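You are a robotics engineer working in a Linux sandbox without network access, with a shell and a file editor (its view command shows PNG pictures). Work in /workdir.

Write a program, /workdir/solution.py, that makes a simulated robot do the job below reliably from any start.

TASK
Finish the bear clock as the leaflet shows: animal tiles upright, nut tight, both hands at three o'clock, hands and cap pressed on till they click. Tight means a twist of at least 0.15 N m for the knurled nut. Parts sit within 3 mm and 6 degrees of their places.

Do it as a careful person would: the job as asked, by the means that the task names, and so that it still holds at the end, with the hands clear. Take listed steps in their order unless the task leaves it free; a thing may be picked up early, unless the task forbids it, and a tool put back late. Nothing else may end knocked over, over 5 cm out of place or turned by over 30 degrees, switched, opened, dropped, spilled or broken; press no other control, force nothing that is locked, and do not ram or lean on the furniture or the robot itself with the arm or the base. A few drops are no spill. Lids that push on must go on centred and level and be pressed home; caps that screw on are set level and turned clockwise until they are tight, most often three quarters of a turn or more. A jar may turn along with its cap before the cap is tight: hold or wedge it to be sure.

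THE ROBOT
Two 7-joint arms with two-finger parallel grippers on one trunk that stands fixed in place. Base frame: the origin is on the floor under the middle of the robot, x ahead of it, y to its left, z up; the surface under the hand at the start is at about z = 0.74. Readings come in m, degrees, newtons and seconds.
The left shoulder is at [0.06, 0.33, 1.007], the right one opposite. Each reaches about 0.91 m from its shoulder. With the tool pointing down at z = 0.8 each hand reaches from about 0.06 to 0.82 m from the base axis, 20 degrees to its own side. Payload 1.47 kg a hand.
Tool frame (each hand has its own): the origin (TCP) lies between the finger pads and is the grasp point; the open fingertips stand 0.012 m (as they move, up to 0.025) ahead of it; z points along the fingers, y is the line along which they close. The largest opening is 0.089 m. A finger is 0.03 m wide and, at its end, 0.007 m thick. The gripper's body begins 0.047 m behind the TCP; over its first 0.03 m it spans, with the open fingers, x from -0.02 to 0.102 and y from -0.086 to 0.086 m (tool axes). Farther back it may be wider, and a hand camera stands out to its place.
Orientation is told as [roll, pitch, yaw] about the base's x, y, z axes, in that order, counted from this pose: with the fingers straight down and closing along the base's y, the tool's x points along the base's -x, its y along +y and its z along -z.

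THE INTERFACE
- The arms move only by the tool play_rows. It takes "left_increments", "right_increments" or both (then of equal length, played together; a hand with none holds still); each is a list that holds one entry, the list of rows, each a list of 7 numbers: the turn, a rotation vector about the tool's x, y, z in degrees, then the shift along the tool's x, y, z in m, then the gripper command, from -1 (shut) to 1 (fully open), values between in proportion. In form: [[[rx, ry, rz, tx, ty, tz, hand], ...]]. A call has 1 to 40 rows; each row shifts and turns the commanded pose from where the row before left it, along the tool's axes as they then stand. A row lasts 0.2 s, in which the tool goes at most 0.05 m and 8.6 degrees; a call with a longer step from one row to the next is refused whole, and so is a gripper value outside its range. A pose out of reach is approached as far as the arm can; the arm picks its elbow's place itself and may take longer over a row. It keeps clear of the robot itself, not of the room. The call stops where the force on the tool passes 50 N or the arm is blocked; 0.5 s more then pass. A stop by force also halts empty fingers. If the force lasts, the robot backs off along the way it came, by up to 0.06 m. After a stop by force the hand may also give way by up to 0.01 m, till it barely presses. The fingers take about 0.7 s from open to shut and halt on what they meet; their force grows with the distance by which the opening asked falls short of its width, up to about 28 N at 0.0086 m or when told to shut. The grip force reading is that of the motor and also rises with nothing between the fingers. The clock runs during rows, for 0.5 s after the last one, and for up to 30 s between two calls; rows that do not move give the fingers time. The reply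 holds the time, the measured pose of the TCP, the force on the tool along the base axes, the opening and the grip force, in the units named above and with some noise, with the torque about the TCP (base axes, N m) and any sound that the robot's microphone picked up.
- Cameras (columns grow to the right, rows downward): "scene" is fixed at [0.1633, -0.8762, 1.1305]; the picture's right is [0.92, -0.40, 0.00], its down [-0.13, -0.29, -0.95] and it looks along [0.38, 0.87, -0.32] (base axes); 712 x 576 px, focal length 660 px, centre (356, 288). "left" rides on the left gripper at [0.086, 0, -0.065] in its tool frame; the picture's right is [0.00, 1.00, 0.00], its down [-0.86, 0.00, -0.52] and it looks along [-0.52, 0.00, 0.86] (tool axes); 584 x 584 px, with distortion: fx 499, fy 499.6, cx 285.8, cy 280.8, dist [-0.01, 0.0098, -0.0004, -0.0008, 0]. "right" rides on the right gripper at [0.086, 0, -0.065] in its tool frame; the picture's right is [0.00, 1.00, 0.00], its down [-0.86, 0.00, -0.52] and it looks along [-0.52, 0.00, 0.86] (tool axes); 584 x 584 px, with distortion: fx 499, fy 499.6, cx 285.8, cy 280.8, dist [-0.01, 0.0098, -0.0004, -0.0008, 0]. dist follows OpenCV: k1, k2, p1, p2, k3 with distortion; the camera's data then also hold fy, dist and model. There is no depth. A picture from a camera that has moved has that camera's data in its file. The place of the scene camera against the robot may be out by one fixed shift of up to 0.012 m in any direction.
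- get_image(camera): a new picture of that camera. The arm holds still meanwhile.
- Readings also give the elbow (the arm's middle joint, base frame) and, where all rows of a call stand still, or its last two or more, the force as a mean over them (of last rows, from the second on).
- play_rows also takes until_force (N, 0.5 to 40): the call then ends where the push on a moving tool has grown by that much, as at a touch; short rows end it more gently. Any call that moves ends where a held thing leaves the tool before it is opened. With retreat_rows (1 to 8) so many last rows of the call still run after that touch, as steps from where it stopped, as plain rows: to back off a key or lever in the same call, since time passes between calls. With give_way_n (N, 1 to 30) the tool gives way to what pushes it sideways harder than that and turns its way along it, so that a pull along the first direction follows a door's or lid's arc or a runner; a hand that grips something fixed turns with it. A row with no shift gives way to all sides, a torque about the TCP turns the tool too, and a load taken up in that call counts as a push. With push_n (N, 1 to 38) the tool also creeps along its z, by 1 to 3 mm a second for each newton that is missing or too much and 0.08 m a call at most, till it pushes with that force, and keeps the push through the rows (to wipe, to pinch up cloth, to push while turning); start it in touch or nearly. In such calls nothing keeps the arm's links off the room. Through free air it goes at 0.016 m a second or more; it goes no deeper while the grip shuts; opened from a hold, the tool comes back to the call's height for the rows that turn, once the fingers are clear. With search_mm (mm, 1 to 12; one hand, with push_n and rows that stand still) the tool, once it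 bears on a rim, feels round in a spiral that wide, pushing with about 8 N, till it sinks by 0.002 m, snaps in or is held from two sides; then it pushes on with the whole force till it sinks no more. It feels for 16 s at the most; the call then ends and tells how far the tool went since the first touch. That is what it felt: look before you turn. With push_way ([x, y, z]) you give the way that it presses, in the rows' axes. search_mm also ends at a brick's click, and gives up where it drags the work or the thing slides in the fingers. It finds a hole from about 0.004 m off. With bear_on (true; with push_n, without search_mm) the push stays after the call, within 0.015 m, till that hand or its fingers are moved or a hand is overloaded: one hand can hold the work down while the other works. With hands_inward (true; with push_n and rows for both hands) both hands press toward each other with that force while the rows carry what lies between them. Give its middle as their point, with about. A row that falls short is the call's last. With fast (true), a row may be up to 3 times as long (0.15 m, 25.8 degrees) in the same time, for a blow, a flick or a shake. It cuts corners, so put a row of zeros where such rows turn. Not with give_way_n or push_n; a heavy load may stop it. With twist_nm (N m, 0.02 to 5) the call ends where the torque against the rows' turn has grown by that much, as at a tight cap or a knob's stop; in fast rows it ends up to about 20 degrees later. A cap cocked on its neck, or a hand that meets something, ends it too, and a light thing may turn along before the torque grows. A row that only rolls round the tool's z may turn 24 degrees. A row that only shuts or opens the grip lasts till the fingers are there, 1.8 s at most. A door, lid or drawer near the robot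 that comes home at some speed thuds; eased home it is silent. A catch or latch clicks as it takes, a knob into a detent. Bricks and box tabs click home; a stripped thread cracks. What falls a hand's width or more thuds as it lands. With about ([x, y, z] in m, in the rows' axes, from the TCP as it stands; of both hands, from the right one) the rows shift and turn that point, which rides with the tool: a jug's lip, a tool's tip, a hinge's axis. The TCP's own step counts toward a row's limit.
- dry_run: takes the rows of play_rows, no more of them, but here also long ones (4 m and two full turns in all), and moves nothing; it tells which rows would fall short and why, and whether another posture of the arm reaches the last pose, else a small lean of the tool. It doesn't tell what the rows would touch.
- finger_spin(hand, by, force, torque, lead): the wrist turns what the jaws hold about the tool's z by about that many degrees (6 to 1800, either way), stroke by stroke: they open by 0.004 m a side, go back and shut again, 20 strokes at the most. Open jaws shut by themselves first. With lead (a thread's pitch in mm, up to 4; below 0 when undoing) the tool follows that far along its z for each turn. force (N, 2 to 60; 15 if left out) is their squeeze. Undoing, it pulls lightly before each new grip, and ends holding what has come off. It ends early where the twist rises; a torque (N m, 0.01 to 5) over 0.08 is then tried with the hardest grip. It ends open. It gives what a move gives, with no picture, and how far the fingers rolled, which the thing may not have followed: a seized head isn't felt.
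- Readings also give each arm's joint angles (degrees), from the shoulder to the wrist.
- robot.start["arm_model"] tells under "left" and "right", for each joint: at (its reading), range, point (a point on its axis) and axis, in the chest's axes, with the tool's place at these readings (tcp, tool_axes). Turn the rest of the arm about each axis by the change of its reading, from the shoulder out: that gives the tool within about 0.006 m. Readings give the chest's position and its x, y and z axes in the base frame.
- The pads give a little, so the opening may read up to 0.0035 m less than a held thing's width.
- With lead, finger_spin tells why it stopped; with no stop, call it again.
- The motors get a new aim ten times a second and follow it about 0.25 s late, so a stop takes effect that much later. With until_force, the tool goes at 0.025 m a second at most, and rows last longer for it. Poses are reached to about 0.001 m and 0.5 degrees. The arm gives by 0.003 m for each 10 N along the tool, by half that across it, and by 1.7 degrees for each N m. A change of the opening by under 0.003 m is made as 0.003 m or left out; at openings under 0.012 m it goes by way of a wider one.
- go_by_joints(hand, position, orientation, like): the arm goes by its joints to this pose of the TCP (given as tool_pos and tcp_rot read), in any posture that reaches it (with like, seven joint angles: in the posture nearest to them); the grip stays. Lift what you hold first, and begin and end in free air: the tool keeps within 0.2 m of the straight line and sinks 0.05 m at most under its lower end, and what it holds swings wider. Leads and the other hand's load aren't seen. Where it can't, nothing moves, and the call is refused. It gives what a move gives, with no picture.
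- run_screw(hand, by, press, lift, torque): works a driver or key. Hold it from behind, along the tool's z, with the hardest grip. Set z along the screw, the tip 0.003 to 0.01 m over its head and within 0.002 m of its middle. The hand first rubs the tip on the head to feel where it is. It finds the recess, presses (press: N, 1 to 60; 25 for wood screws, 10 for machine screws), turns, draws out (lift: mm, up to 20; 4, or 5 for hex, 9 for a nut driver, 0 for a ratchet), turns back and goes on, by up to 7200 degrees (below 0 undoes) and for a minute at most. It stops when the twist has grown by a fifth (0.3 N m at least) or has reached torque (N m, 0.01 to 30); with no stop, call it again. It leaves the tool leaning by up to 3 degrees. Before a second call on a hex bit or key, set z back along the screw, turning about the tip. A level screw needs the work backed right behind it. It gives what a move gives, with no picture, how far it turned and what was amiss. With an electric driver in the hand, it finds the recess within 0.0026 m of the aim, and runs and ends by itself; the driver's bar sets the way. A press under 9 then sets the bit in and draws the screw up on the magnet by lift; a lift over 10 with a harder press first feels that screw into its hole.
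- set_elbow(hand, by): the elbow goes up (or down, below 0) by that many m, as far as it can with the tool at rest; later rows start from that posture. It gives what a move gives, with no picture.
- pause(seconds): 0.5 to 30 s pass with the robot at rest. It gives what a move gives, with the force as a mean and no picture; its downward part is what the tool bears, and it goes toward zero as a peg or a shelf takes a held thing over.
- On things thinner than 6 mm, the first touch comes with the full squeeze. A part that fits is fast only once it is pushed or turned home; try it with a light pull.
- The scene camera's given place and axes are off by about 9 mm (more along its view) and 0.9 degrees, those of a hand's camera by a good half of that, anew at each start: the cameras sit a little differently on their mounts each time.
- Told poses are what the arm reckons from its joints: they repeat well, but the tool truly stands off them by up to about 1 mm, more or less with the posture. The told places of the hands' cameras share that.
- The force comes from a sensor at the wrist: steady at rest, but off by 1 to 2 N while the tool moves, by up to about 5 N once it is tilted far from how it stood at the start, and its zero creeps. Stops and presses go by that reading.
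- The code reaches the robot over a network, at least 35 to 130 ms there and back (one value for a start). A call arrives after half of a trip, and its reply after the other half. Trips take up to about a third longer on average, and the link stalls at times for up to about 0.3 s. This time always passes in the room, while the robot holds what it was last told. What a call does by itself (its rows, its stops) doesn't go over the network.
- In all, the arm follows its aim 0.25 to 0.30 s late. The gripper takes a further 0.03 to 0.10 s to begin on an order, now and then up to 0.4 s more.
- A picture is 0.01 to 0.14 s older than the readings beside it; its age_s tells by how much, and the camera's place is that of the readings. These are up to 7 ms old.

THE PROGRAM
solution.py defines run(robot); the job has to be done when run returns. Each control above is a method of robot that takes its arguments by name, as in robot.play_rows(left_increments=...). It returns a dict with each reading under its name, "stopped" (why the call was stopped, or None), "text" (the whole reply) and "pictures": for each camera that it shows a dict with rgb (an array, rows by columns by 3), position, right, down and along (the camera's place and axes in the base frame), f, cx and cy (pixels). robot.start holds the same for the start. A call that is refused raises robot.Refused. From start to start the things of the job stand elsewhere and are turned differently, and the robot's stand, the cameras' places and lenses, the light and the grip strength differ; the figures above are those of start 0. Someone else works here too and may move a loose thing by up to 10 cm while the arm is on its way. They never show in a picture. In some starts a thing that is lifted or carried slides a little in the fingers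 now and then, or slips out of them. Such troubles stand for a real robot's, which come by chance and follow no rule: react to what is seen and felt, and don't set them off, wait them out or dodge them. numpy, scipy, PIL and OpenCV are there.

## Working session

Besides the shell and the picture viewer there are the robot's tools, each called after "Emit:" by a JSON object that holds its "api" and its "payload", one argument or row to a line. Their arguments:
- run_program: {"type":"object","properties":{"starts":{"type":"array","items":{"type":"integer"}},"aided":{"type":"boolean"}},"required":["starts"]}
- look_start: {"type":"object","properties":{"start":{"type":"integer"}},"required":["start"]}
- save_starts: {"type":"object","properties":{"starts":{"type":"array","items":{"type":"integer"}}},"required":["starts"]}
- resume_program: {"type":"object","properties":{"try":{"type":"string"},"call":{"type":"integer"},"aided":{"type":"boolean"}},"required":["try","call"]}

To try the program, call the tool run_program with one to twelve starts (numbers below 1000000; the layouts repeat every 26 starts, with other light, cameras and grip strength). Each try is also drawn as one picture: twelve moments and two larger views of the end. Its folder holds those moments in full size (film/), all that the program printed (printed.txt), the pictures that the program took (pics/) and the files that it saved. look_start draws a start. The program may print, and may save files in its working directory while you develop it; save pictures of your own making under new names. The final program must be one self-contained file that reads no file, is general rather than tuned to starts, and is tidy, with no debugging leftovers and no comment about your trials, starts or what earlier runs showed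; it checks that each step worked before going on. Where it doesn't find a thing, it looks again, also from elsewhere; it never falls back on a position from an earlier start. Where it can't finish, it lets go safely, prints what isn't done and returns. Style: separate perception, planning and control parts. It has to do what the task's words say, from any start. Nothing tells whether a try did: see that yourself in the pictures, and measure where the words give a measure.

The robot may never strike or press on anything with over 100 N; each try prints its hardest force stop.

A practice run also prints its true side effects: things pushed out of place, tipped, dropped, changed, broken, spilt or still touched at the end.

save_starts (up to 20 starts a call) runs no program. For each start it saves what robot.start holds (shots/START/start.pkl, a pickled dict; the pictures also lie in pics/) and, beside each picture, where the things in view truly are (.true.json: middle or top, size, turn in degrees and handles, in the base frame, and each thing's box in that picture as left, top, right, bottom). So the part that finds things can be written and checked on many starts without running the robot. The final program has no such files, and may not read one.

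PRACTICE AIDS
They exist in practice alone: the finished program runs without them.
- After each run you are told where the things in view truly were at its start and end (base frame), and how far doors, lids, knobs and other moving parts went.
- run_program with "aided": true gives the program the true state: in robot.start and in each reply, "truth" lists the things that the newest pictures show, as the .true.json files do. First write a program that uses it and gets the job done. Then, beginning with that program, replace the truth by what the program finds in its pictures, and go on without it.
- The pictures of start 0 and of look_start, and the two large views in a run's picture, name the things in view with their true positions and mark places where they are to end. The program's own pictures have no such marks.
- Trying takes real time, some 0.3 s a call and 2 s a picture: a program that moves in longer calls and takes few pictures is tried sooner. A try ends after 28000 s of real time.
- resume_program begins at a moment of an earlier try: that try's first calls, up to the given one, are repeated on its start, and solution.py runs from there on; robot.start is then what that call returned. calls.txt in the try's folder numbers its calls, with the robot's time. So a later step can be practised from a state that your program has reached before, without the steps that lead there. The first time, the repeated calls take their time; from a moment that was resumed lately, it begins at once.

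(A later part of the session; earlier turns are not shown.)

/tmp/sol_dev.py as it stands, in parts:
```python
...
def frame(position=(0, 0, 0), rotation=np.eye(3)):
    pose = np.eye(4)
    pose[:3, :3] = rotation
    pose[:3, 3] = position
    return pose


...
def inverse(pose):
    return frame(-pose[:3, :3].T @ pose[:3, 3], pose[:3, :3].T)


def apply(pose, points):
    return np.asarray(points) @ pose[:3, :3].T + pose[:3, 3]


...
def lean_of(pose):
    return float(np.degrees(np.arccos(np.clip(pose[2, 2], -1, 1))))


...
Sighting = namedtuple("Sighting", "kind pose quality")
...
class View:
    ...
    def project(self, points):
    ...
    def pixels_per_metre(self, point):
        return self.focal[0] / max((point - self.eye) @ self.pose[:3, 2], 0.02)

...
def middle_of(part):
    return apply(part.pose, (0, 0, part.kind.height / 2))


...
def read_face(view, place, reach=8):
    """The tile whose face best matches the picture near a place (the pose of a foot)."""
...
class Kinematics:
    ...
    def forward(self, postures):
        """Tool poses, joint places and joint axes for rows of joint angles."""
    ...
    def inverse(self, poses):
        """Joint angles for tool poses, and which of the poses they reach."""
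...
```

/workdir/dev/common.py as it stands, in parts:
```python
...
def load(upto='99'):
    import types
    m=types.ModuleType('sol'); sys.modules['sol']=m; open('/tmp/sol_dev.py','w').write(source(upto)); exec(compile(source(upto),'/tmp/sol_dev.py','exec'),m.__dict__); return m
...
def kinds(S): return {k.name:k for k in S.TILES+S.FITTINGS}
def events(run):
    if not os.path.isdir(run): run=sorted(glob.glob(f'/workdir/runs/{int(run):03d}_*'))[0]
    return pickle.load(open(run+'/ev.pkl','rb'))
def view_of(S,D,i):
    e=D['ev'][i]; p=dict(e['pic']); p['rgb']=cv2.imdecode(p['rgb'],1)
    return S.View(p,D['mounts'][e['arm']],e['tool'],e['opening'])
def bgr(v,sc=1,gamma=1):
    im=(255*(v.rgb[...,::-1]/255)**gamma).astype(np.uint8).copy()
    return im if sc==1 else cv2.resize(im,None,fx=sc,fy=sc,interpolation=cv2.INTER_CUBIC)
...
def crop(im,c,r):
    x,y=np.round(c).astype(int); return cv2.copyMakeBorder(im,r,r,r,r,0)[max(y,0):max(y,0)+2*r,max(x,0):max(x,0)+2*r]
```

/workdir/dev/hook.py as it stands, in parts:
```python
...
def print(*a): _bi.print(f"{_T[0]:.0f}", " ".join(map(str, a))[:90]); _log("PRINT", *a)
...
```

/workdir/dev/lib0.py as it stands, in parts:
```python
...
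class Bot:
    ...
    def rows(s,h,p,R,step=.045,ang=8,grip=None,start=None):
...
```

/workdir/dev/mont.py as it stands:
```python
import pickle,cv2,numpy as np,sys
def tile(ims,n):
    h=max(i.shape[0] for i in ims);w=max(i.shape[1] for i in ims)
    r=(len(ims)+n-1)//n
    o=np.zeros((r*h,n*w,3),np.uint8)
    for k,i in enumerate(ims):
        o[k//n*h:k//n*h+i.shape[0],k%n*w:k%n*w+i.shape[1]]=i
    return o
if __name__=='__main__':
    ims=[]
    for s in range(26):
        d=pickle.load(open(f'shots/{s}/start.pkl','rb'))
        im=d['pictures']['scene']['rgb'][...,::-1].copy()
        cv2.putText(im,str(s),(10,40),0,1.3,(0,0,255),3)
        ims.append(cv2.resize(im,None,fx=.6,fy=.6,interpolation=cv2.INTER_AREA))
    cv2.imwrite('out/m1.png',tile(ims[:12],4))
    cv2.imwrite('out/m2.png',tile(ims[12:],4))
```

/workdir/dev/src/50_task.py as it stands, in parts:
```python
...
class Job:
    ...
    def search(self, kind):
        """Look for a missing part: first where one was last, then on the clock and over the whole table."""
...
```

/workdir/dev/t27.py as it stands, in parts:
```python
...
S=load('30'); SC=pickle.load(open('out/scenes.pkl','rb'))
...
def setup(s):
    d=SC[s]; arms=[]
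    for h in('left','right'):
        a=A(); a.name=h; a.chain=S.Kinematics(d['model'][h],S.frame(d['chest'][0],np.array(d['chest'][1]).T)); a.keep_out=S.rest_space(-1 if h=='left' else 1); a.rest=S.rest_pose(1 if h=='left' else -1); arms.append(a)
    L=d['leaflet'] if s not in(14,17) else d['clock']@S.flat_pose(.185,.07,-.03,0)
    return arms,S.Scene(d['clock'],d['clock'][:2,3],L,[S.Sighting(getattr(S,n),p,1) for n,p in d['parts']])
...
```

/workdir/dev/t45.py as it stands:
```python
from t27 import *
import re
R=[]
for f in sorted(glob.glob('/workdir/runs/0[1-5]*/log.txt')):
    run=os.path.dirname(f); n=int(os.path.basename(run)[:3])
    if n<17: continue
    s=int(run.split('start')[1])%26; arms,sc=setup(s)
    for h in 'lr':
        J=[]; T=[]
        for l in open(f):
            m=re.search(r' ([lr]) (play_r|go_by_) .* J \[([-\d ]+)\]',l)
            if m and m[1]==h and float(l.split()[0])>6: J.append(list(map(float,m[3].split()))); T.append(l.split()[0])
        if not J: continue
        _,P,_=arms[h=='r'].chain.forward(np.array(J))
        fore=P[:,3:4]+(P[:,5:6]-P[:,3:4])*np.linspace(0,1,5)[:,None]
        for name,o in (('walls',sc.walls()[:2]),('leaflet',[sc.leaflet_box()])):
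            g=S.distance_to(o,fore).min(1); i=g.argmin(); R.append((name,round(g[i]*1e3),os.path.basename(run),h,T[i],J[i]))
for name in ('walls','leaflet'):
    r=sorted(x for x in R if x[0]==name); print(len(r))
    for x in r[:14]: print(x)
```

```bash
cd /workdir; grep -n "parts\|STRAY\|DROPPED\|PRINT\|PLAN" runs/052_start14/log.txt | awk '{t=$0; sub(/^[0-9]+: */,"",t); if (t+0>860) print}' | cut -c1-250 | head -90; cat dev/pv.py; cat dev/t40.py
```

```text
442: 865.1 STRAY panda tile [719.57 235.76 754.27] 91 0.73
443: 865.1 PRINT   stray lean 91 q 0.73 z 754
444: 865.1 PLAN panda tile False ('left', array([724.54, 240.68]), 'tilt', 89, 'cost', np.float64(0.79)) 0.1s
456: 898.9 PRINT panda tile FAILED
461: 906.7    parts 0.7s ['pink  451.4 240.5 26 q0.97', 'cow t 480.2 130.1 15 q0.83']
469: 918.7 DROPPED cow tile [675.26 -92.25 796.31] [-0.47  0.81  0.34] 1.0461602025558212
470: 918.7 PRINT dropped cow tile
477: 924.4    parts 0.6s ['pink  685.4 -212.5 68 q0.70']
485: 939.0 STRAY cow tile [ 591.22 -108.57  784.57] 90 0.82
486: 939.0 PRINT   stray lean 90 q 0.82 z 785
487: 939.0 PLAN cow tile False ('right', array([ 598.08, -109.95]), 'tilt', 90, 'cost', np.float64(2.31)) 0.1s
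502: 974.5    parts 1.1s ['yello 632.8 -275.0 22 q0.95', 'panda 678.9 -327.2 -75 q0.98', 'green 746.1 -299.5 -1 q1.00', 'long  588.2 -363.2 -143 q0.99']
510: 989.7 STRAY cow tile [ 685.55 -211.16  746.53] 179 0.99
511: 989.7 PRINT   stray lean 179 q 0.99 z 747
512: 989.7 PRINT   clearing True
513: 989.7 PLAN cow tile False ('right', array([ 685.56, -211.27]), 'tilt', 0, 'cost', np.float64(0.49)) 6.0s
527:1021.1    parts 0.7s ['hen t 482.5 -255.0 -70 q0.90', 'pink  532.5 -202.7 -0 q0.96', 'yello 632.8 -275.6 22 q0.90']
531:1030.4    parts 1.4s ['hen t 482.6 -255.0 -70 q0.94', 'pink  532.7 -202.7 -0 q0.96']
535:1042.3    parts 0.7s ['hen t 482.7 -254.7 -70 q0.89', 'pink  532.6 -202.5 0 q0.89']
539:1051.6    parts 1.4s ['hen t 483.1 -254.8 -70 q0.81', 'pink  532.9 -202.4 0 q0.95', 'yello 633.1 -275.1 23 q0.84', 'panda 679.0 -327.3 -76 q0.98', 'long  588.3 -363.2 -143 q0.90', 'short 481.3 -369.6 -71 q1.00']
543:1062.4    parts 0.7s ['blue  437.1 -79.2 50 q0.83', 'hen t 481.9 -254.7 -70 q0.80', 'pink  531.9 -202.5 -0 q0.87']
551:1079.1 STRAY cow tile [667.89 -82.04 784.79] 89 0.65
552:1079.1 PRINT   stray lean 89 q 0.65 z 785
553:1079.1 PLAN cow tile False ('right', array([671.1 , -88.26]), 'tilt', 89, 'cost', np.float64(1.89)) 0.1s
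567:1112.2 PRINT A view is left out: the right arm stopped on its way: stopped (right hand): the force on the tool passed its limit at 50 N (the readings are from after the stop); the commanded pose is now the measured one
570:1116.4    parts 1.2s ['hen t 482.7 -255.1 -70 q0.90', 'pink  507.0 -193.3 50 q1.00', 'cow t 547.4 -266.2 -165 q0.95', 'yello 633.0 -275.5 22 q0.88', 'long  588.1 -363.8 -143 q0.99', 'short 480.9 -370.1 -71 q0.96']
572:1116.4 PLAN cow tile True ('right', array([ 547.37, -266.2 ]), 'tilt', 0, 'cost', np.float64(0.7)) 0.1s
576:1123.3    parts 0.8s ['cow t 547.0 -265.9 -165 q0.90']
592:1139.8 PRINT cow tile DONE
595:1143.3    parts 0.9s ['hen t 482.8 -254.8 -69 q0.96']
603:1156.7 DROPPED hen tile [647.34  40.56 796.31] [-0.81  0.47  0.34] 1.2641688989097892
604:1156.7 PRINT dropped hen tile
611:1162.4    parts 0.7s []
619:1176.5 STRAY hen tile [649.95  40.04 776.91] 0 0.91
620:1176.5 PRINT   stray lean 0 q 0.91 z 777
621:1176.5 PLAN hen tile True ('right', array([649.95,  40.04]), 'tilt', 10, 'cost', np.float64(0.51)) 0.1s
638:1199.9 PRINT hen tile: it has slid in the fingers
651:1216.0    parts 0.7s ['hen t 432.3 -1.8 -0 q0.94', 'blue  437.3 -80.0 50 q0.86']
653:1216.0 PLAN hen tile True ('right', array([432.32,  -1.8 ]), 'tilt', 10, 'cost', np.float64(1.16)) 0.2s
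657:1220.1    parts 0.7s ['hen t 432.1 -1.6 0 q0.97']
673:1235.0 PRINT hen tile DONE
677:1239.7    parts 0.6s ['blue  437.5 -80.0 49 q0.95']
681:1246.8    parts 0.6s ['blue  438.0 -79.7 49 q0.99']
685:1255.7    parts 0.6s ['blue  437.3 -79.6 49 q0.90']
689:1262.6    parts 0.6s ['blue  437.7 -79.8 49 q0.83']
693:1269.5    parts 0.6s ['blue  437.7 -79.6 50 q0.81', 'pink  506.8 -193.4 50 q0.77']
699:1279.8    parts 0.6s ['pink  453.2 239.5 27 q0.72']
707:1293.8 STRAY piglet tile [452.77 239.92 745.19] 178 0.84
708:1293.8 PRINT   stray lean 178 q 0.84 z 745
709:1293.8 PRINT piglet tile no tip plan
710:1293.8 PLAN piglet tile False ('left', array([452.68, 239.64]), 'tilt', 19, 'cost', np.float64(1.8)) 0.4s
724:1319.2    parts 0.6s ['yello 567.5 160.6 61 q0.82', 'green 611.9 250.4 79 q0.86', 'blue  724.2 148.9 2 q0.81']
732:1331.8 STRAY piglet tile [718.81 224.41 746.27] 178 0.7
733:1331.8 PRINT   stray lean 178 q 0.7 z 746
734:1331.8 PLAN piglet tile False ('left', array([718.75, 224.15]), 'tilt', 19, 'cost', np.float64(0.96)) 0.2s
738:1338.7 PRINT piglet tile: it no longer lies as it did
747:1346.8    parts 0.6s ['yello 568.0 160.8 61 q0.84', 'green 612.3 250.3 79 q0.84', 'blue  724.2 149.1 2 q0.80']
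755:1359.2 STRAY piglet tile [719.06 224.07 746.65] 179 0.73
756:1359.2 PRINT   stray lean 179 q 0.73 z 747
757:1359.2 PLAN piglet tile False ('left', array([719.17, 224.  ]), 'tilt', 17, 'cost', np.float64(0.96)) 0.2s
761:1366.1 PRINT piglet tile: it no longer lies as it did
770:1373.4    parts 0.6s ['yello 567.7 161.6 61 q0.87', 'green 611.9 251.1 79 q0.84', 'blue  723.8 150.0 2 q0.83']
778:1385.4 STRAY piglet tile [718.51 224.29 746.42] 179 0.7
779:1385.4 PRINT   stray lean 179 q 0.7 z 746
780:1385.4 PLAN piglet tile False ('left', array([718.48, 224.24]), 'tilt', 17, 'cost', np.float64(0.96)) 0.2s
784:1392.1 PRINT piglet tile: it no longer lies as it did
793:1399.4    parts 0.6s ['yello 567.8 161.5 61 q0.90', 'green 612.0 251.2 79 q0.84', 'blue  724.2 150.0 2 q0.82']
801:1411.3 STRAY piglet tile [718.51 224.3  746.62] 178 0.68
802:1411.3 PRINT   stray lean 178 q 0.68 z 747
803:1411.3 PLAN piglet tile False ('left', array([718.53, 224.11]), 'tilt', 18, 'cost', np.float64(0.96)) 0.2s
807:1418.3 PRINT piglet tile: it no longer lies as it did
816:1425.8    parts 0.8s ['yello 567.4 160.1 61 q0.87', 'green 611.9 249.9 79 q0.83', 'blue  724.1 148.3 2 q0.87']
824:1439.3 STRAY piglet tile [719.48 224.43 747.04] 179 0.68
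825:1439.3 PRINT   stray lean 179 q 0.68 z 747
826:1439.3 PLAN piglet tile False ('left', array([719.51, 224.31]), 'tilt', 18, 'cost', np.float64(0.96)) 0.3s
830:1447.5 PRINT piglet tile: it no longer lies as it did
839:1454.9    parts 0.8s ['yello 567.8 161.2 61 q0.93', 'green 612.0 250.8 79 q0.85', 'blue  724.1 149.8 2 q0.85']
847:1468.9 STRAY piglet tile [718.78 224.7  746.99] 179 0.7
848:1468.9 PRINT   stray lean 179 q 0.7 z 747
849:1468.9 PLAN piglet tile False ('left', array([718.9 , 224.62]), 'tilt', 17, 'cost', np.float64(0.88)) 0.3s
853:1477.1 PRINT piglet tile: it no longer lies as it did
862:1484.6    parts 0.8s ['yello 568.2 161.9 61 q0.89', 'green 612.3 251.6 79 q0.82', 'blue  724.6 150.6 2 q0.82']
870:1498.5 STRAY piglet tile [718.85 224.38 746.09] 179 0.7
871:1498.5 PRINT   stray lean 179 q 0.7 z 746
872:1498.5 PLAN piglet tile False ('left', array([718.81, 224.32]), 'tilt', 18, 'cost', np.float64(0.96)) 0.3s
876:1507.7 PRINT piglet tile: it no longer lies as it did
885:1515.5    parts 0.9s ['yello 567.5 159.8 61 q0.84', 'green 611.8 249.4 79 q0.85', 'blue  724.0 148.0 2 q0.86']
893:1529.9 STRAY piglet tile [718.74 224.09 745.44] 179 0.69
894:1529.9 PRINT   stray lean 179 q 0.69 z 745
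895:1529.9 PLAN piglet tile False ('left', array([718.68, 223.93]), 'tilt', 18, 'cost', np.float64(0.96)) 0.3s
import sys,glob,cv2,numpy as np,re
run=sys.argv[1]; a,n=int(sys.argv[2]),int(sys.argv[3]); cols=int(sys.argv[4]); sc=float(sys.argv[5])
calls=[l.split() for l in open(run+'/calls.txt')]; gi=[int(c[0]) for c in calls if c[-1]=='get_image']
fs=[f for f in sorted(glob.glob(run+'/pics/*.png')) if not f.split('/')[-1].startswith('000')]
assert len(fs)==len(gi),(len(fs),len(gi))
ims=[]
for c,f in [(c,f) for c,f in zip(gi,fs) if c>=a][:n]:
    im=cv2.resize(cv2.imread(f),None,fx=sc,fy=sc,interpolation=cv2.INTER_AREA); cv2.putText(im,f'#{c} {f.split("/")[-1][:-4]}',(4,18),0,.6,(0,255,255),2); ims.append(im)
while len(ims)%cols: ims.append(ims[0]*0)
cv2.imwrite('out/a.png',np.vstack([np.hstack(ims[i:i+cols]) for i in range(0,len(ims),cols)]))
from t37 import *
V,clock,F=replica('runs/048_start2037')
L=S.find_leaflet([V(c) for c in F if c<34],clock); P=np.array((.599,-.075,.784))
for a in sys.argv[1:]: exec('S.'+a)
out=[]; t=time.time()
for c in [c for c in F if 90<=c<=126 or 412<=c<=420 or 459<=c<=485]:
    v=V(c)
    if not v.sees(P+S.at_height(S.circle(.018,8),0)).all(): continue
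    done=list(S.LEAFLET_STEPS[:3]) if c<200 else [s for s in S.LEAFLET_STEPS if s.kind is not S.COW]
    sc=S.Scene(clock,clock[:2,3],L,[],done); sc.note_parts(v)
    fits=sc.stray_fits(v,S.COW,clock[:2,3],.15); b=max((f for f,_ in fits),key=lambda f:f.quality,default=None)
    if b is None: out.append((c,0,0,'none')); continue
    e=np.linalg.norm(S.middle_of(b)-P)*1e3
    out.append((c,round(b.quality,2),round(e),'HIT' if e<3 and abs(S.lean_of(b.pose)-90)<10 and b.quality>.45 else 'near' if e<12 and b.quality>.45 else 'FALSE' if b.quality>.45 else 'miss'))
from collections import Counter
print(sys.argv[1:],Counter(o[3] for o in out),f'{(time.time()-t)/len(out):.1f}s'); print(' '.join(f'{c}:{q}/{e}{w[0]}' for c,q,e,w in out))
```

```bash
cd /workdir; cat dev/t37.py | head -40; cat dev/common.py; ls -d runs/049* runs/05*; cat dev/build.py; ls dev/*.py | tr '\n' ' '
```

```text
from t35 import *
def replica(run):
    calls=[l.split() for l in open(run+'/calls.txt')]; gi=[int(c[0]) for c in calls if c[-1]=='get_image']
    fs=[f for f in sorted(glob.glob(run+'/pics/*.png')) if not f.split('/')[-1].startswith('000')]
    F=dict(zip(gi,fs)); M={}
    for cam in ('right','left'):
        shots=[]
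        for f in [f for f in fs if cam in f][:4]:
            v=view(f); r=S.spot_clock(v); c=None if r is None else S.fit_clock(v,r,[],rough=True)
            if c is not None: shots.append((v.told,S.inverse(v.pose)@c))
        M[cam],clock,e=S.calibrate(shots)
    def V(c):
        v=view(F[c]); v.pose=v.told@M['left' if 'left' in F[c] else 'right']; return v
    return V,clock,F
if __name__=='__main__':
    V,clock,F=replica('runs/048_start2037'); print(clock[:3,3],S.yaw_of(clock))
    ims=[]
    for c in (90,92,100,102,108,414,416,420):
        v=V(c); p=np.array((.599,-.075,.784)); u=v.project(p)
        dial=np.median(S.log_colour(v.colours_at(S.apply(clock,S.at_height(S.circle(0.045,40),0)))),0)
        logs=S.log_colour(cv2.GaussianBlur(v.rgb,None,1.0))-dial; t=S.chroma(logs)
        r=int(.05*v.pixels_per_metre(p))
        def cr(im): return cv2.resize(crop(im,u,r),(180,180))
        g=lambda a,k: cv2.cvtColor(np.clip(128+k*a,0,255).astype(np.uint8),cv2.COLOR_GRAY2BGR)
        ims+= [cr(bgr(v)),cr(g(t[...,0],1000)),cr(g(t[...,1],1000)),cr(g(logs.mean(-1),200))]
        print(c,np.exp(dial)-8)
    cv2.imwrite('out/a.png',tile(ims,8))
import sys,glob,json,pickle,time,os
sys.path.insert(0,'/workdir/dev')
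import numpy as np,cv2
from mont import tile
np.set_printoptions(precision=2,suppress=True,linewidth=200)
def source(upto='99'):
    return ''.join(open(f).read() for f in sorted(glob.glob('/workdir/dev/src/*.py')) if os.path.basename(f)[:2]<=upto)
def load(upto='99'):
    import types
    m=types.ModuleType('sol'); sys.modules['sol']=m; open('/tmp/sol_dev.py','w').write(source(upto)); exec(compile(source(upto),'/tmp/sol_dev.py','exec'),m.__dict__); return m
def tool_of(S,read,h):
    return S.frame(read[h+'_tool_pos'],S.Rotation.from_euler('xyz',read[h+'_tcp_rot'],degrees=True).as_matrix()@np.diag([-1.,1,-1]))
def draw(S,im,view,kind,pose,col=(0,255,0),sc=1):
    c=S.joined(*S.part_contours(kind,S.apply(S.inverse(pose),view.eye)))
    for u in view.project(S.apply(pose,c.points)):
        cv2.circle(im,tuple(np.round(((u+.5)*sc-.5)*16).astype(int)),8,col,-1,cv2.LINE_AA,4)
def kinds(S): return {k.name:k for k in S.TILES+S.FITTINGS}
def events(run):
    if not os.path.isdir(run): run=sorted(glob.glob(f'/workdir/runs/{int(run):03d}_*'))[0]
    return pickle.load(open(run+'/ev.pkl','rb'))
def view_of(S,D,i):
    e=D['ev'][i]; p=dict(e['pic']); p['rgb']=cv2.imdecode(p['rgb'],1)
    return S.View(p,D['mounts'][e['arm']],e['tool'],e['opening'])
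def bgr(v,sc=1,gamma=1):
    im=(255*(v.rgb[...,::-1]/255)**gamma).astype(np.uint8).copy()
    return im if sc==1 else cv2.resize(im,None,fx=sc,fy=sc,interpolation=cv2.INTER_CUBIC)
def dots(im,px,col,sc=1):
    for u in px: cv2.circle(im,tuple(np.round(((u+.5)*sc-.5)*16).astype(int)),8,col,-1,cv2.LINE_AA,4)
def delta(S,a,b):
    e=S.inverse(a)@b
    return np.r_[e[:3,3]*1e3,S.Rotation.from_matrix(e[:3,:3]).as_rotvec(degrees=True)]
def crop(im,c,r):
    x,y=np.round(c).astype(int); return cv2.copyMakeBorder(im,r,r,r,r,0)[max(y,0):max(y,0)+2*r,max(x,0):max(x,0)+2*r]
runs/049_start14
runs/049_start2021
runs/049_start2030
runs/049_start2037
runs/049_start3
runs/049_start43
runs/050_start14
runs/050_start2021
runs/050_start2030
runs/050_start2037
runs/050_start45
runs/050_start7
runs/051_start19
runs/051_start3
runs/051_start45
runs/051_start75
runs/052_start14
runs/052_start2037
runs/052_start3
runs/052_start45
import sys; sys.path.insert(0,'/workdir/dev')
from common import source
s=source()
if 'final' not in sys.argv[1:]:
    for f in sys.argv[1:]: s+='\n'+open(f).read()
    s+=open('/workdir/dev/hook.py').read()
open('/workdir/solution.py','w').write(s); compile(s,'s','exec'); print(len(s.splitlines()),'lines')
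dev/build.py dev/cam.py dev/common.py dev/e1.py dev/e2.py dev/e3.py dev/e4.py dev/e5.py dev/e6.py dev/ends.py dev/final_1.py dev/final_2.py dev/final_3.py dev/final_4.py dev/h.py dev/hook.py dev/kin0.py dev/lastpics.py dev/leaf.py dev/lib0.py dev/lint.py dev/m.py dev/model0.py dev/mont.py dev/pv.py dev/show.py dev/stats.py dev/t1.py dev/t10.py dev/t11.py dev/t12.py dev/t13.py dev/t14.py dev/t15.py dev/t16.py dev/t17.py dev/t18.py dev/t19.py dev/t2.py dev/t20.py dev/t21.py dev/t22.py dev/t23.py dev/t24.py dev/t25.py dev/t26.py dev/t27.py dev/t28.py dev/t29.py dev/t2b.py dev/t3.py dev/t30.py dev/t31.py dev/t32.py dev/t33.py dev/t34.py dev/t35.py dev/t36.py dev/t37.py dev/t38.py dev/t39.py dev/t4.py dev/t40.py dev/t41.py dev/t42.py dev/t43.py dev/t44.py dev/t45.py dev/t46.py dev/t47.py dev/t48.py dev/t49.py dev/t5.py dev/t6.py dev/t7.py dev/t8.py dev/t9.py dev/v.py dev/x1.py dev/x2.py dev/x3.py dev/x4.py dev/x5.py dev/x6.py dev/x7.py 
```

```bash
cd /workdir; cat dev/hook.py | head -150; cat dev/t42.py
```

```text
# ---- dev hook ----
import pickle as _pk, time as _tm, traceback as _tb, builtins as _bi
_LOG = open("log.txt", "w", buffering=1)
_EV = []
_T = [0.0]
np.set_printoptions(precision=2, suppress=True, linewidth=250)
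def _log(*a): _bi.print(f"{_T[0]:6.1f}", *a, file=_LOG)
def print(*a): _bi.print(f"{_T[0]:.0f}", " ".join(map(str, a))[:90]); _log("PRINT", *a)
def _d(a, b):
    e = inverse(a) @ b
    return np.r_[e[:3, 3] * 1e3, Rotation.from_matrix(e[:3, :3]).as_rotvec(degrees=True)]
_call = Link.call
_N = [0]
def _c(self, control, **k):
    r = _call(self, control, **k); _T[0] = r["t"]; _N[0] += 1
    h = k.get("hand") or ("left" if "left_increments" in k else "right")
    n = len(k[h + "_increments"][0]) if control == "play_rows" else ""
    o = {a: b for a, b in k.items() if "increments" not in a and a not in ("hand", "position", "orientation", "like", "push_way")}
    x = {a: b for a, b in r.items() if not a.startswith(("left", "right", "chest", "stopped")) and a not in ("t", "text", "truth", "pictures")}
    _log(f"#{_N[0]}", h[0], control[:6], n, o or "", np.array(r[h + "_tool_pos"]) * 1e3, "F", r[h + "_force"], "Mz", r[h + "_moment"][2], "w", r[h + "_width"], "J", np.round(r[h + "_joint angles"]).astype(int), x or "", (r["stopped"] or "")[:300].replace("the force on the tool changed by as much as was asked; the commanded pose now lies on the row's line, as far al", "TOUCH")[:200])
    return r
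Link.call = _c
_pic = Link.picture
def _p(self, camera):
    _N[0] += 1
    return _pic(self, camera)
Link.picture = _p
_look = Arm.look
def _l(self):
    pic = self.link.picture(self.name)
    v = View(pic, self.mount, self.pose, self.opening); v.n = len(_EV)
    pic = dict(pic); pic["rgb"] = cv2.imencode(".png", np.asarray(pic["rgb"]))[1]
    _EV.append(dict(pic=pic, arm=self.name, mount=self.mount, tool=self.pose, opening=self.opening, call=_N[0], fits=[],
                    clock=_JOB[0].scene.clock, leaflet=_JOB[0].scene.leaflet, done=[(s.kind.name, s.seat) for s in _JOB[0].scene.done]))
    _log(f"#{_N[0]} picture {v.n}", self.name, "pose-aim", _d(self.aim, self.pose))
    return v
Arm.look = _l
def _wrap(name, show):
    f = globals()[name]
    def g(*a, **k):
        t = _tm.process_time(); r = f(*a, **k); show(r, _tm.process_time() - t, *a, **k); return r
    globals()[name] = g
def _rec(v, *x): _EV[v.n]["fits"].append(x)
def _sp(r, t, v, *a, **k):
    _log("   parts", f"{t:.1f}s", [f"{s.kind.name[:5]} {s.pose[0,3]*1e3:.1f} {s.pose[1,3]*1e3:.1f} {yaw_of(s.pose):.0f} q{s.quality:.2f}" for s in r])
    for s in r: _rec(v, "part", s.kind.name, s.pose, s.quality)
_wrap("find_parts", _sp)
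def _sh(r, t, v, kind, held, *a, **k):
    _log("   held", kind.name, _d(held, r.pose), f"q{r.quality:.2f} {t:.1f}s"); _rec(v, "held", kind.name, v.tool @ r.pose, r.quality, held)
_wrap("fit_held", _sh)
def _sc(r, t, v, guess, *a, **k):
    _log("   clock", None if r is None else _d(guess, r)); _rec(v, "clock", None, r, 0, guess)
_wrap("fit_clock", _sc)
_wrap("calibrate", lambda r, t, *a: _log("   calib", _d(np.eye(4), r[0]), r[1][:3, 3] * 1e3, round(yaw_of(r[1]), 2), "err", round(r[2] * 1e3, 2)))
_wrap("find_leaflet", lambda r, t, *a: _log("   leaflet", None if r is None else (r[:2, 3] * 1e3, round(yaw_of(r))), f"{t:.1f}s"))
_sus = Scene.suspect
def _su(self, v, kind, near):
    t = _tm.process_time(); r = _sus(self, v, kind, near)
    _log("   suspect", kind.name, r and (middle_of(r) * 1e3, round(lean_of(r.pose)), round(r.quality, 2)), f"{_tm.process_time() - t:.1f}s")
    if r: _rec(v, "part", kind.name, r.pose, r.quality)
    return r
Scene.suspect = _su
_ns = Scene.note_stray
def _n(self, views, s):
    _ns(self, views, s)
    r = self.loose[-1]
    if r.kind is s.kind:
        for v in views: _rec(v, "part", r.kind.name, r.pose, r.quality)
Scene.note_stray = _n
_wrap("plan_carry", lambda r, t, *a: r or _log("   BY JOINTS"))
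def _ss(r, t, arms, scene, step):
    p = r[0]
    _log("PLAN", step.kind.name, r[1], p and (p.arm.name, p.part.pose[:2, 3] * 1e3, "tilt", round(np.degrees(np.arcsin(p.grasp[2, 0]))), "cost", round(p.cost, 2)), f"{t:.1f}s")
_wrap("plan_step", _ss)
_bf = best_fit
_LAST = []
def best_fit(*a, **k):
    r = _bf(*a, **k); _LAST[:] = [r]; return r
_is = Scene.is_seated
def _iss(self, v, kind, seat, degrees):
    _LAST.clear(); r = _is(self, v, kind, seat, degrees)
    if _LAST:
        _rec(v, "part", kind.name, _LAST[0].pose, _LAST[0].quality)
        _log("   SEATED", r, kind.name, _d(self.clock @ seat, _LAST[0].pose), round(_LAST[0].quality, 2))
    return r
Scene.is_seated = _iss
_ht = Scene.has_turned
def _htt(self, v, kind, seat):
    r = _ht(self, v, kind, seat); p = _LAST[0]; _rec(v, "part", kind.name, p.pose, p.quality)
    _log("   TURNED", r, kind.name, _d(self.clock @ seat, p.pose), round(p.quality, 2), round(share_in_sight(v, p), 2), "heading", round(wrap(yaw_of(p.pose) - yaw_of(v.tool) - 180))); return r
Scene.has_turned = _htt
_sk = Job.sink
def _snk(self, arm, kind, goal):
    r = _sk(self, arm, kind, goal); _log("   SUNK", r, kind.name, _d(goal, arm.pose)); return r
Job.sink = _snk
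_JOB = []
_init = Job.__init__
def _i(self, robot): _JOB.append(self); _init(self, robot)
Job.__init__ = _i
_run = run
def run(robot):
    try:
        _run(robot)
    except Exception:
        _log(_tb.format_exc()); _bi.print(_tb.format_exc()[-150:])
    _pk.dump(dict(ev=_EV, mounts={a.name: a.mount for a in _JOB[0].arms}), open("ev.pkl", "wb"))
    _bi.print("sim time", _T[0], "calls", _N[0])
from t27 import *
K=kinds(S)
def cases():
    for run in sorted(glob.glob('runs/049_*')):
        D=events(run); lines=open(run+'/log.txt').read().splitlines()
        for n,l in enumerate(lines):
            if 'STRAY' in l and 'False None' in ''.join(lines[n+1:n+4]):
                i=[int(x.split()[3]) for x in lines[n-12:n] if ' picture ' in x][-1]; e=D['ev'][i]
                f=[f for f in e['fits'] if f[0]=='part'][-1]; part=S.Sighting(K[f[1]],f[2],1)
                arms,_=setup(int(run.split('start')[1])%26)
                yield run,arms,S.Scene(e['clock'],e['clock'][:2,3],e['leaflet'],[part],[S.Step(K[n],s) for n,s in e['done']]),part
if __name__=='__main__':
  for run,arms,sc,part in cases():
    kind=part.kind; spot=S.middle_of(part)[:2]; h=np.degrees(np.arctan2(part.pose[1,2],part.pose[0,2]))
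    print(run,kind.name,(spot-sc.clock[:2,3])*1e3,'heading',round(h))
    under=S.frame((*spot,sc.clock[2,3]))
    for more in (0,180):
      for first in (-10,0,10,20,35):
        row=[]
        for a in arms:
            tool=under@S.grasp_pose(kind,h+more,first,.0015,-.009); ob=[*sc.obstacles(part),a.keep_out]
            p,c=a.chain.strain(tool[None]); row.append((round(c[0],1),round(a.chain.clearance(p,.04,ob)[0]*1e3,1),round(p[0,6])))
        print('   ',more,first,row)
```

```bash
cd /workdir; cat > dev/t50.py <<'EOF'
from t27 import *
K=kinds(S); rows=[]
runs=sorted(glob.glob('runs/049_*')+glob.glob('runs/05[0-2]_*'))
for run in runs[int(sys.argv[1])::2]:
    D=events(run)
    for i,e in enumerate(D['ev']):
        fs=[f for f in e['fits'] if f[0]=='part' and K[f[1]].shape=='tile']
        if not fs or (i%2 and all(S.lean_of(f[2])<45 for f in fs)): continue
        v=view_of(S,D,i); seen=[]
        for f in fs:
            part=S.Sighting(K[f[1]],f[2],f[3]); m=S.middle_of(part)
            if any(np.linalg.norm(m-o)<.005 for o in seen): continue
            seen.append(m); lean=S.lean_of(f[2])
            if lean<4: face=S.read_face(v,S.frame(f[2][:3,3]))
            elif lean>45: face=S.read_face(v,S.frame((*m[:2],S.apply(f[2],S.TILE_CLOUD)[:,2].min()-.001)))
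            else: continue
            im=cv2.resize(crop(bgr(v),v.project(m),int(.026*v.pixels_per_metre(m))),(96,96))
            rows.append((os.path.basename(run),i,f[1],round(lean),f[3],face.kind.name,face.quality,m[2],im))
pickle.dump(rows,open(f'out/faces{sys.argv[1]}.pkl','wb'))
EOF
time (OMP_NUM_THREADS=1 python dev/t50.py 0 & OMP_NUM_THREADS=1 python dev/t50.py 1; wait)
cat > dev/t51.py <<'EOF'
from common import *
R=pickle.load(open('out/faces0.pkl','rb'))+pickle.load(open('out/faces1.pkl','rb'))
up=[r for r in R if r[3]<4 and r[7]<.75]; fal=[r for r in R if r[3]>45]
print(len(up),len(fal))
for n in sorted({r[2] for r in up}): print(n,np.percentile([r[6] for r in up if r[2]==n],[0,2,10,50]),np.percentile([r[4] for r in up if r[2]==n],[0,2,10,50]))
print('fallen',np.percentile([r[6] for r in fal],[50,80,90,95,98,100]))
ims=[]
for r in sorted(up,key=lambda r:r[6])[:36]+sorted(fal,key=lambda r:-r[6])[:72:2]+sorted(fal,key=lambda r:-r[6])[72:144:3]:
    im=r[8].copy(); cv2.putText(im,f'f{r[6]:.2f} e{r[4]:.2f}',(1,10),0,.38,(0,0,255),1); cv2.putText(im,f'{r[5][:4]} {r[2][:4]} {r[3]}',(1,92),0,.38,(0,255,255),1); ims.append(im)
cv2.imwrite('out/a.png',tile(ims,12))
EOF
python dev/t51.py
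```

```text
Traceback (most recent call last):
  File "/workdir/dev/t50.py", line 17, in <module>
    im=cv2.resize(crop(bgr(v),v.project(m),int(.026*v.pixels_per_metre(m))),(96,96))
cv2.error: OpenCV(4.12.0) /io/opencv/modules/imgproc/src/resize.cpp:4208: error: (-215:Assertion failed) !ssize.empty() in function 'resize'


real	0m9.459s
user	0m16.480s
sys	0m0.986s
Traceback (most recent call last):
  File "/workdir/dev/t51.py", line 2, in <module>
    R=pickle.load(open('out/faces0.pkl','rb'))+pickle.load(open('out/faces1.pkl','rb'))
                  ~~~~^^^^^^^^^^^^^^^^^^^^^^^
FileNotFoundError: [Errno 2] No such file or directory: 'out/faces0.pkl'
```

View /workdir/out/a.png

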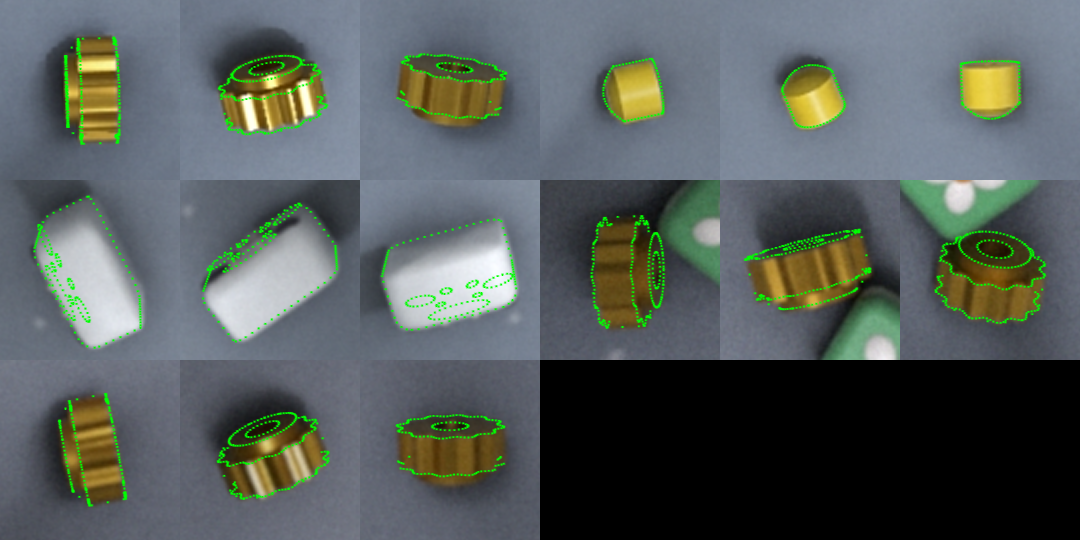

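```bash
cd /workdir; sed -i 's/            seen.append(m); lean=/            if not v.sees(m[None])[0]: continue\n            seen.append(m); lean=/' dev/t50.py; (OMP_NUM_THREADS=1 python dev/t50.py 0 & OMP_NUM_THREADS=1 python dev/t50.py 1; wait); python dev/t51.py
```

```text
790 620
blue flower tile [0.67 0.87 0.88 0.95] [0.66 0.68 0.79 0.88]
cow tile [0.85 0.86 0.87 0.92] [0.71 0.78 0.83 0.89]
green flower tile [0.85 0.87 0.93 0.97] [0.5  0.69 0.82 0.89]
hen tile [0.88 0.89 0.91 0.96] [0.68 0.69 0.78 0.91]
panda tile [0.83 0.86 0.87 0.92] [0.84 0.85 0.9  0.97]
piglet tile [0.63 0.64 0.77 0.84] [0.63 0.64 0.67 0.8 ]
pink flower tile [0.78 0.81 0.86 0.93] [0.63 0.67 0.78 0.92]
yellow flower tile [0.74 0.82 0.88 0.95] [0.68 0.73 0.78 0.88]
fallen [0.55 0.6  0.63 0.84 0.93 0.97]
```

View /workdir/out/a.png

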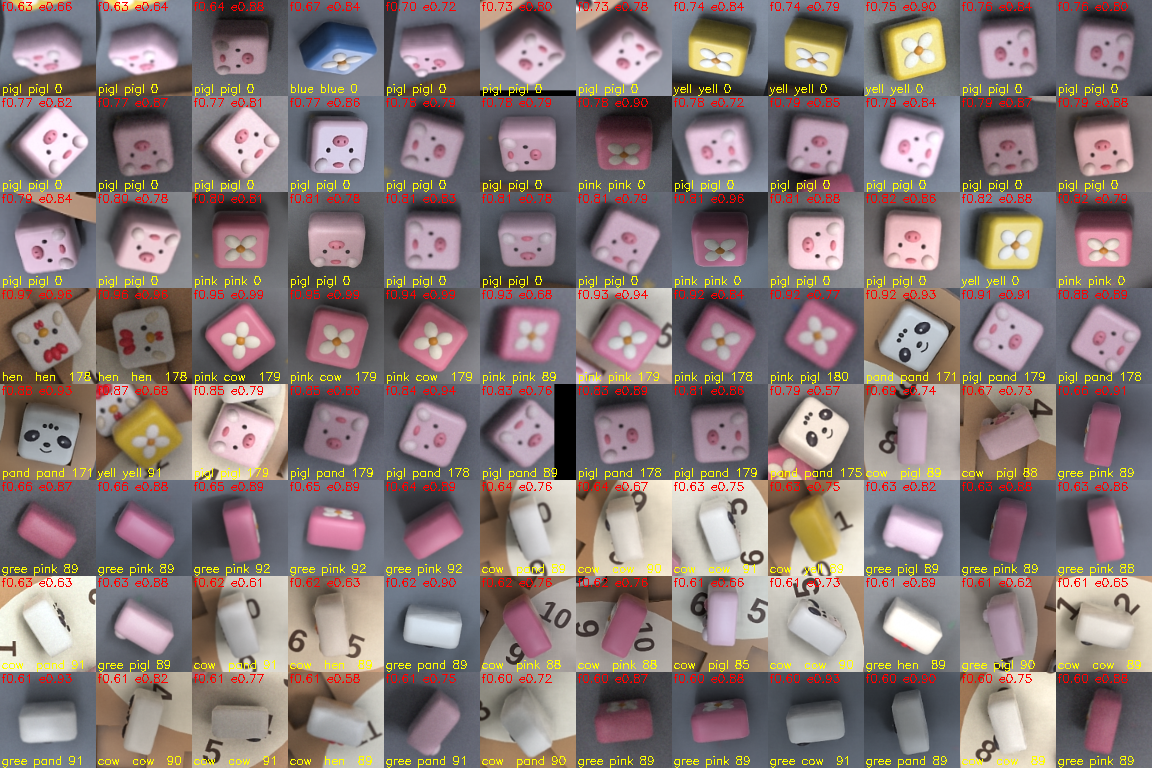

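```bash
cd /workdir; cat > dev/t52.py <<'EOF'
from t27 import *
import re
R=[]; n_all=0
for f in sorted(glob.glob('/workdir/runs/0[2-5]*/log.txt')):
    run=os.path.dirname(f); s=int(run.split('start')[1])%26; arms,sc=setup(s); last={}
    for l in open(f):
        m=re.search(r' ([lr]) (play_r|go_by_|finger) .* w ([\d.]+) J \[([-\d ]+)\]',l)
        if not m: continue
        J=np.array(list(map(float,m[4].split()))); h=m[1]
        if m[2]=='go_by_' and h in last and float(l.split()[0])>10:
            n_all+=1
            if abs(last[h][2])>15:
                ch=arms[h=='r'].chain; path=np.linspace(last[h],J,30); T=ch.forward(path)[0]
                tips=T[:,2,3]+T[:,2,2]*.025
                R.append((round((tips.min()-.74)*1e3),round((min(tips[0],tips[-1])-tips.min())*1e3),os.path.basename(run),l.split()[0],h,int(last[h][2]),'STOP' if 'passed' in l else ''))
        last[h]=J
print(n_all,len(R),np.percentile([r[1] for r in R],[50,90,99]))
for r in sorted(R,key=lambda r:-r[1])[:30]: print(r)
EOF
OMP_NUM_THREADS=1 python dev/t52.py
```

```text
4439 421 [ 2.  33.  79.4]
(-41, 99, '052_start14', '974.5', 'r', -69, '')
(-38, 92, '052_start2037', '893.2', 'r', -68, '')
(-32, 89, '052_start2037', '409.3', 'l', -65, '')
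(-26, 85, '052_start2037', '627.0', 'r', -70, '')
(-27, 80, '052_start2037', '793.5', 'r', -64, '')
(-13, 77, '050_start45', '1059.2', 'r', 62, '')
(-11, 73, '052_start45', '786.3', 'l', -64, '')
(-18, 70, '052_start3', '854.1', 'r', -63, '')
(-5, 69, '052_start3', '710.7', 'r', -60, '')
(-11, 68, '052_start3', '565.1', 'r', -61, '')
(3, 67, '052_start14', '2000.7', 'l', -60, '')
(-11, 66, '052_start2037', '710.1', 'r', -60, '')
(10, 61, '051_start45', '596.4', 'r', 67, '')
(3, 60, '052_start14', '662.0', 'l', -63, '')
(-4, 57, '051_start19', '466.6', 'r', 53, '')
(2, 56, '052_start14', '770.9', 'l', -63, '')
(8, 54, '049_start2021', '333.1', 'r', 51, '')
(13, 53, '051_start45', '690.2', 'r', 61, '')
(2, 53, '052_start14', '532.3', 'l', -63, '')
(15, 49, '021_start14', '398.2', 'l', 51, '')
(8, 49, '052_start14', '401.4', 'l', -59, '')
(7, 48, '050_start2030', '361.9', 'l', 56, '')
(7, 48, '051_start19', '914.1', 'r', 54, '')
(17, 47, '021_start14', '744.4', 'r', 47, '')
(26, 47, '051_start3', '678.6', 'l', 30, '')
(18, 45, '050_start7', '736.8', 'r', 52, '')
(16, 44, '050_start2030', '779.4', 'l', 54, '')
(38, 44, '051_start3', '590.8', 'l', 37, '')
(13, 44, '052_start2037', '544.4', 'r', -46, '')
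(24, 43, '049_start2037', '201.4', 'r', 16, '')
```

```bash
cd /workdir; sed "s#runs/0\[1-5\]\*#runs/052*#; s#if n<17: continue##" dev/t45.py > dev/t45b.py; OMP_NUM_THREADS=1 python dev/t45b.py | cut -c1-160; cat > dev/t53.py <<'EOF'
from t27 import *
np.set_printoptions(precision=3,suppress=True)
for s,h,J in ((14,1,[84,64,-61,117,0,43,108]),(14,1,[101,59,-68,130,-11,37,111]),(45%26,1,[-42,61,60,87,-8,53,-87])):
    arms,sc=setup(s); ch=arms[h].chain; T,P,_=ch.forward(np.array([J],float)); print(J,'tcp',T[0][:3,3],'z',T[0][:3,2],'elbow',P[0][3],'wrist',P[0][5],'planned',ch.inverse(T)[0][0].round())
EOF
python dev/t53.py; grep -n " l .*J \[.* -6[0-9] " runs/052_start2037/log.txt | head -5 | cut -c1-200; grep -rn "set_elbow" dev/*.py | head
```

```text
8
('walls', 160, '052_start14', 'l', '1759.1', [-6.0, 43.0, -1.0, 61.0, 1.0, 51.0, 0.0])
('walls', 181, '052_start3', 'l', '60.8', [-8.0, 30.0, 1.0, 103.0, -1.0, 47.0, -93.0])
('walls', 192, '052_start45', 'l', '50.3', [32.0, -13.0, -2.0, 136.0, -1.0, 29.0, 0.0])
('walls', 210, '052_start2037', 'l', '48.3', [27.0, -28.0, 0.0, 148.0, 0.0, 32.0, -1.0])
('walls', 314, '052_start3', 'r', '796.0', [4.0, 65.0, -1.0, 52.0, 14.0, 54.0, 128.0])
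('walls', 344, '052_start14', 'r', '2066.0', [22.0, 59.0, -7.0, 48.0, 7.0, 73.0, -73.0])
('walls', 365, '052_start2037', 'r', '826.0', [25.0, 62.0, -12.0, 50.0, 10.0, 69.0, 107.0])
('walls', 405, '052_start45', 'r', '72.0', [46.0, 58.0, 3.0, 58.0, 9.0, 64.0, -95.0])
8
('leaflet', 230, '052_start14', 'l', '131.4', [4.0, 66.0, -1.0, 47.0, 1.0, 67.0, 50.0])
('leaflet', 262, '052_start2037', 'r', '621.9', [57.0, 86.0, -67.0, 75.0, 13.0, 69.0, 102.0])
('leaflet', 264, '052_start3', 'r', '797.0', [5.0, 65.0, -2.0, 52.0, 13.0, 54.0, 129.0])
('leaflet', 266, '052_start14', 'r', '2064.8', [23.0, 62.0, -7.0, 51.0, 8.0, 68.0, -73.0])
('leaflet', 271, '052_start2037', 'l', '137.1', [-10.0, 59.0, 38.0, 81.0, 37.0, 41.0, -108.0])
('leaflet', 304, '052_start3', 'l', '367.5', [10.0, 53.0, -1.0, 73.0, 18.0, 51.0, 99.0])
('leaflet', 317, '052_start45', 'r', '796.0', [9.0, 55.0, -1.0, 70.0, -23.0, 47.0, 73.0])
('leaflet', 338, '052_start45', 'l', '330.8', [12.0, 73.0, 36.0, 53.0, 30.0, 40.0, -92.0])
[84, 64, -61, 117, 0, 43, 108] tcp [ 0.549 -0.263  0.768] z [ 0.217 -0.799 -0.561] elbow [ 0.134 -0.062  1.113] wrist [ 0.43  -0.098  0.926] planned [ 28.  36.   0. 112. -61.  68. 147.]
[101, 59, -68, 130, -11, 37, 111] tcp [ 0.515 -0.231  0.815] z [ 0.414 -0.773 -0.481] elbow [ 0.058 -0.064  1.141] wrist [ 0.357 -0.085  0.958] planned [ 36.  26.   0. 124. -68.  69. 148.]
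[-42, 61, 60, 87, -8, 53, -87] tcp [ 0.683 -0.197  0.846] z [-0.008  0.68  -0.733] elbow [ 0.29  -0.476  1.126] wrist [ 0.609 -0.369  1.024] planned [  -1.   42.    0.   84.   48.   65. -117.]
191: 399.9 #135 l play_r 7  [618.8 223.2 787.4] F [0.3, 0.3, -0.3] Mz 0.06 w 0.0288 J [ 76  72 -64  96   7  55 101]  
192: 403.1 #136 l play_r 11 {'until_force': 3} [619.  223.1 766.8] F [0.5, 0.3, 1.0] Mz 0.08 w 0.0288 J [ 75  74 -62  95   8  54 102]  stopped in row 11 (left hand): TOUCHong as the tool got
193: 404.1 #137 l play_r 1  [619.  223.1 766.8] F [0.5, 0.1, 0.3] Mz 0.09 w 0.0397 J [ 75  74 -62  95   8  54 102]  
194: 405.3 #138 l play_r 3  [618.5 223.5 811.5] F [0.4, 0.2, 0.0] Mz 0.07 w 0.04 J [ 77  70 -65  97   6  56 100]  
195: 406.5 #139 l play_r 1  [618.7 223.6 811.4] F [0.4, 0.3, 0.1] Mz 0.07 w 0.0887 J [ 77  70 -65  97   6  56 100]  
```

```bash
cd /workdir; cat > solution.py <<'EOF'
import numpy as np
def run(robot):
    s=robot.start
    def show(r): print(r["t"], np.round(r["right_tool_pos"],4), np.round(r["right_tcp_rot"],1), np.round(r["right_joint angles"]), np.round(r["right_elbow"],3), r["right_force"], r.get("stopped"))
    show(s)
    for k in range(2):
        r=robot.set_elbow(hand="right",by=0.3); show(r); print(r["text"][:260])
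EOF
```

```text
(no output)
```

Emit:
{"api": "resume_program", "payload": {
  "try": "052_start45",
  "call": 180
}}

```text
start 45: the program ran to its end; ended at 501 s after 2 calls; force stops 0; side effects: none; picture: runs/053_start45/film.png
truly, at the start (base frame, m): cow hour tile middle [0.651, 0.107, 0.747], turned -174.0 degrees; flower tile middle [0.545, -0.283, 0.747], turned -45.0 degrees; flower tile middle [0.603, 0.096, 0.747], turned -99.0 degrees; hen hour tile middle [0.535, -0.36, 0.747], turned 50.0 degrees; flower tile middle [0.787, 0.176, 0.747], turned -92.0 degrees; piglet hour tile middle [0.693, -0.276, 0.747], turned 101.0 degrees; flower tile middle [0.571, 0.156, 0.747], turned -72.0 degrees; flower tile middle [0.638, -0.349, 0.747], turned 86.0 degrees; panda hour tile middle [0.718, 0.176, 0.747], turned -139.0 degrees; flower tile middle [0.771, -0.266, 0.747], turned -49.0 degrees; flower tile middle [0.91, 0.206, 0.747], turned -148.0 degrees; flower tile middle [0.845, -0.332, 0.747], turned -68.0 degrees; rosette middle [0.506, 0.201, 0.744], turned -64.0 degrees; knurled nut middle [0.712, 0.325, 0.746], turned -134.0 degrees; short clock hand middle [0.481, -0.429, 0.745], turned -10.0 degrees; long clock hand middle [0.666, -0.477, 0.745], turned -40.0 degrees
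truly, at the end (base frame, m): cow hour tile middle [0.683, -0.197, 0.772], turned -90.0 degrees; flower tile middle [0.545, -0.283, 0.747], turned -45.0 degrees; flower tile middle [0.603, 0.096, 0.747], turned -99.0 degrees; hen hour tile middle [0.535, -0.36, 0.747], turned 50.0 degrees; flower tile middle [0.787, 0.176, 0.747], turned -92.0 degrees; piglet hour tile middle [0.693, -0.276, 0.747], turned 101.0 degrees; flower tile middle [0.571, 0.156, 0.747], turned -72.0 degrees; flower tile middle [0.638, -0.349, 0.747], turned 86.0 degrees; panda hour tile middle [0.683, 0.013, 0.772], turned -90.0 degrees; flower tile middle [0.771, -0.266, 0.747], turned -49.0 degrees; flower tile middle [0.91, 0.206, 0.747], turned -148.0 degrees; flower tile middle [0.845, -0.332, 0.747], turned -68.0 degrees; rosette middle [0.683, -0.092, 0.774], turned -90.0 degrees; knurled nut middle [0.683, -0.092, 0.785], turned -143.0 degrees; short clock hand middle [0.481, -0.429, 0.745], turned -10.0 degrees; long clock hand middle [0.666, -0.477, 0.745], turned -40.0 degrees
497.9 [ 0.6832 -0.2037  0.8434] [ -0.2  42.8 -89.6] [-42.  61.  60.  87.  -8.  53. -87.] [ 0.29  -0.478  1.124] [-0.3, 0.4, -0.2] None
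499.7 [ 0.6837 -0.2033  0.8442] [  0.   42.9 -89.5] [ -10.   43.   11.   85.   41.   62. -114.] [ 0.295 -0.36   1.188] [-0.6, 0.9, 0.1] None
t: 499.7
left_tool_pos: [0.3203, 0.34, 1.03]
left_tcp_rot: [0.0, -0.1, 179.8]
left_force: [0.1, 0.3, 0.4]
left_moment: [-0.03, -0.01, 0.0]
left_width: 0.0889
left_finger_force: 0.2
left_joint angles: [-1.9, -43.9, -0.2, 143.0, -0.2, 81.0, -2.2]
left_elbow: [-0
500.7 [ 0.6833 -0.2031  0.8434] [ -0.1  42.8 -89.5] [ -10.   43.   12.   85.   41.   62. -114.] [ 0.295 -0.36   1.188] [-0.5, 0.6, -0.1] None
t: 500.7
left_tool_pos: [0.3203, 0.3399, 1.03]
left_tcp_rot: [0.0, -0.1, 179.8]
left_force: [0.2, 0.5, 0.2]
left_moment: [-0.06, 0.02, -0.01]
left_width: 0.0889
left_finger_force: 0.1
left_joint angles: [-1.9, -43.9, -0.2, 143.0, -0.2, 81.0, -2.2]
left_elbow:
```

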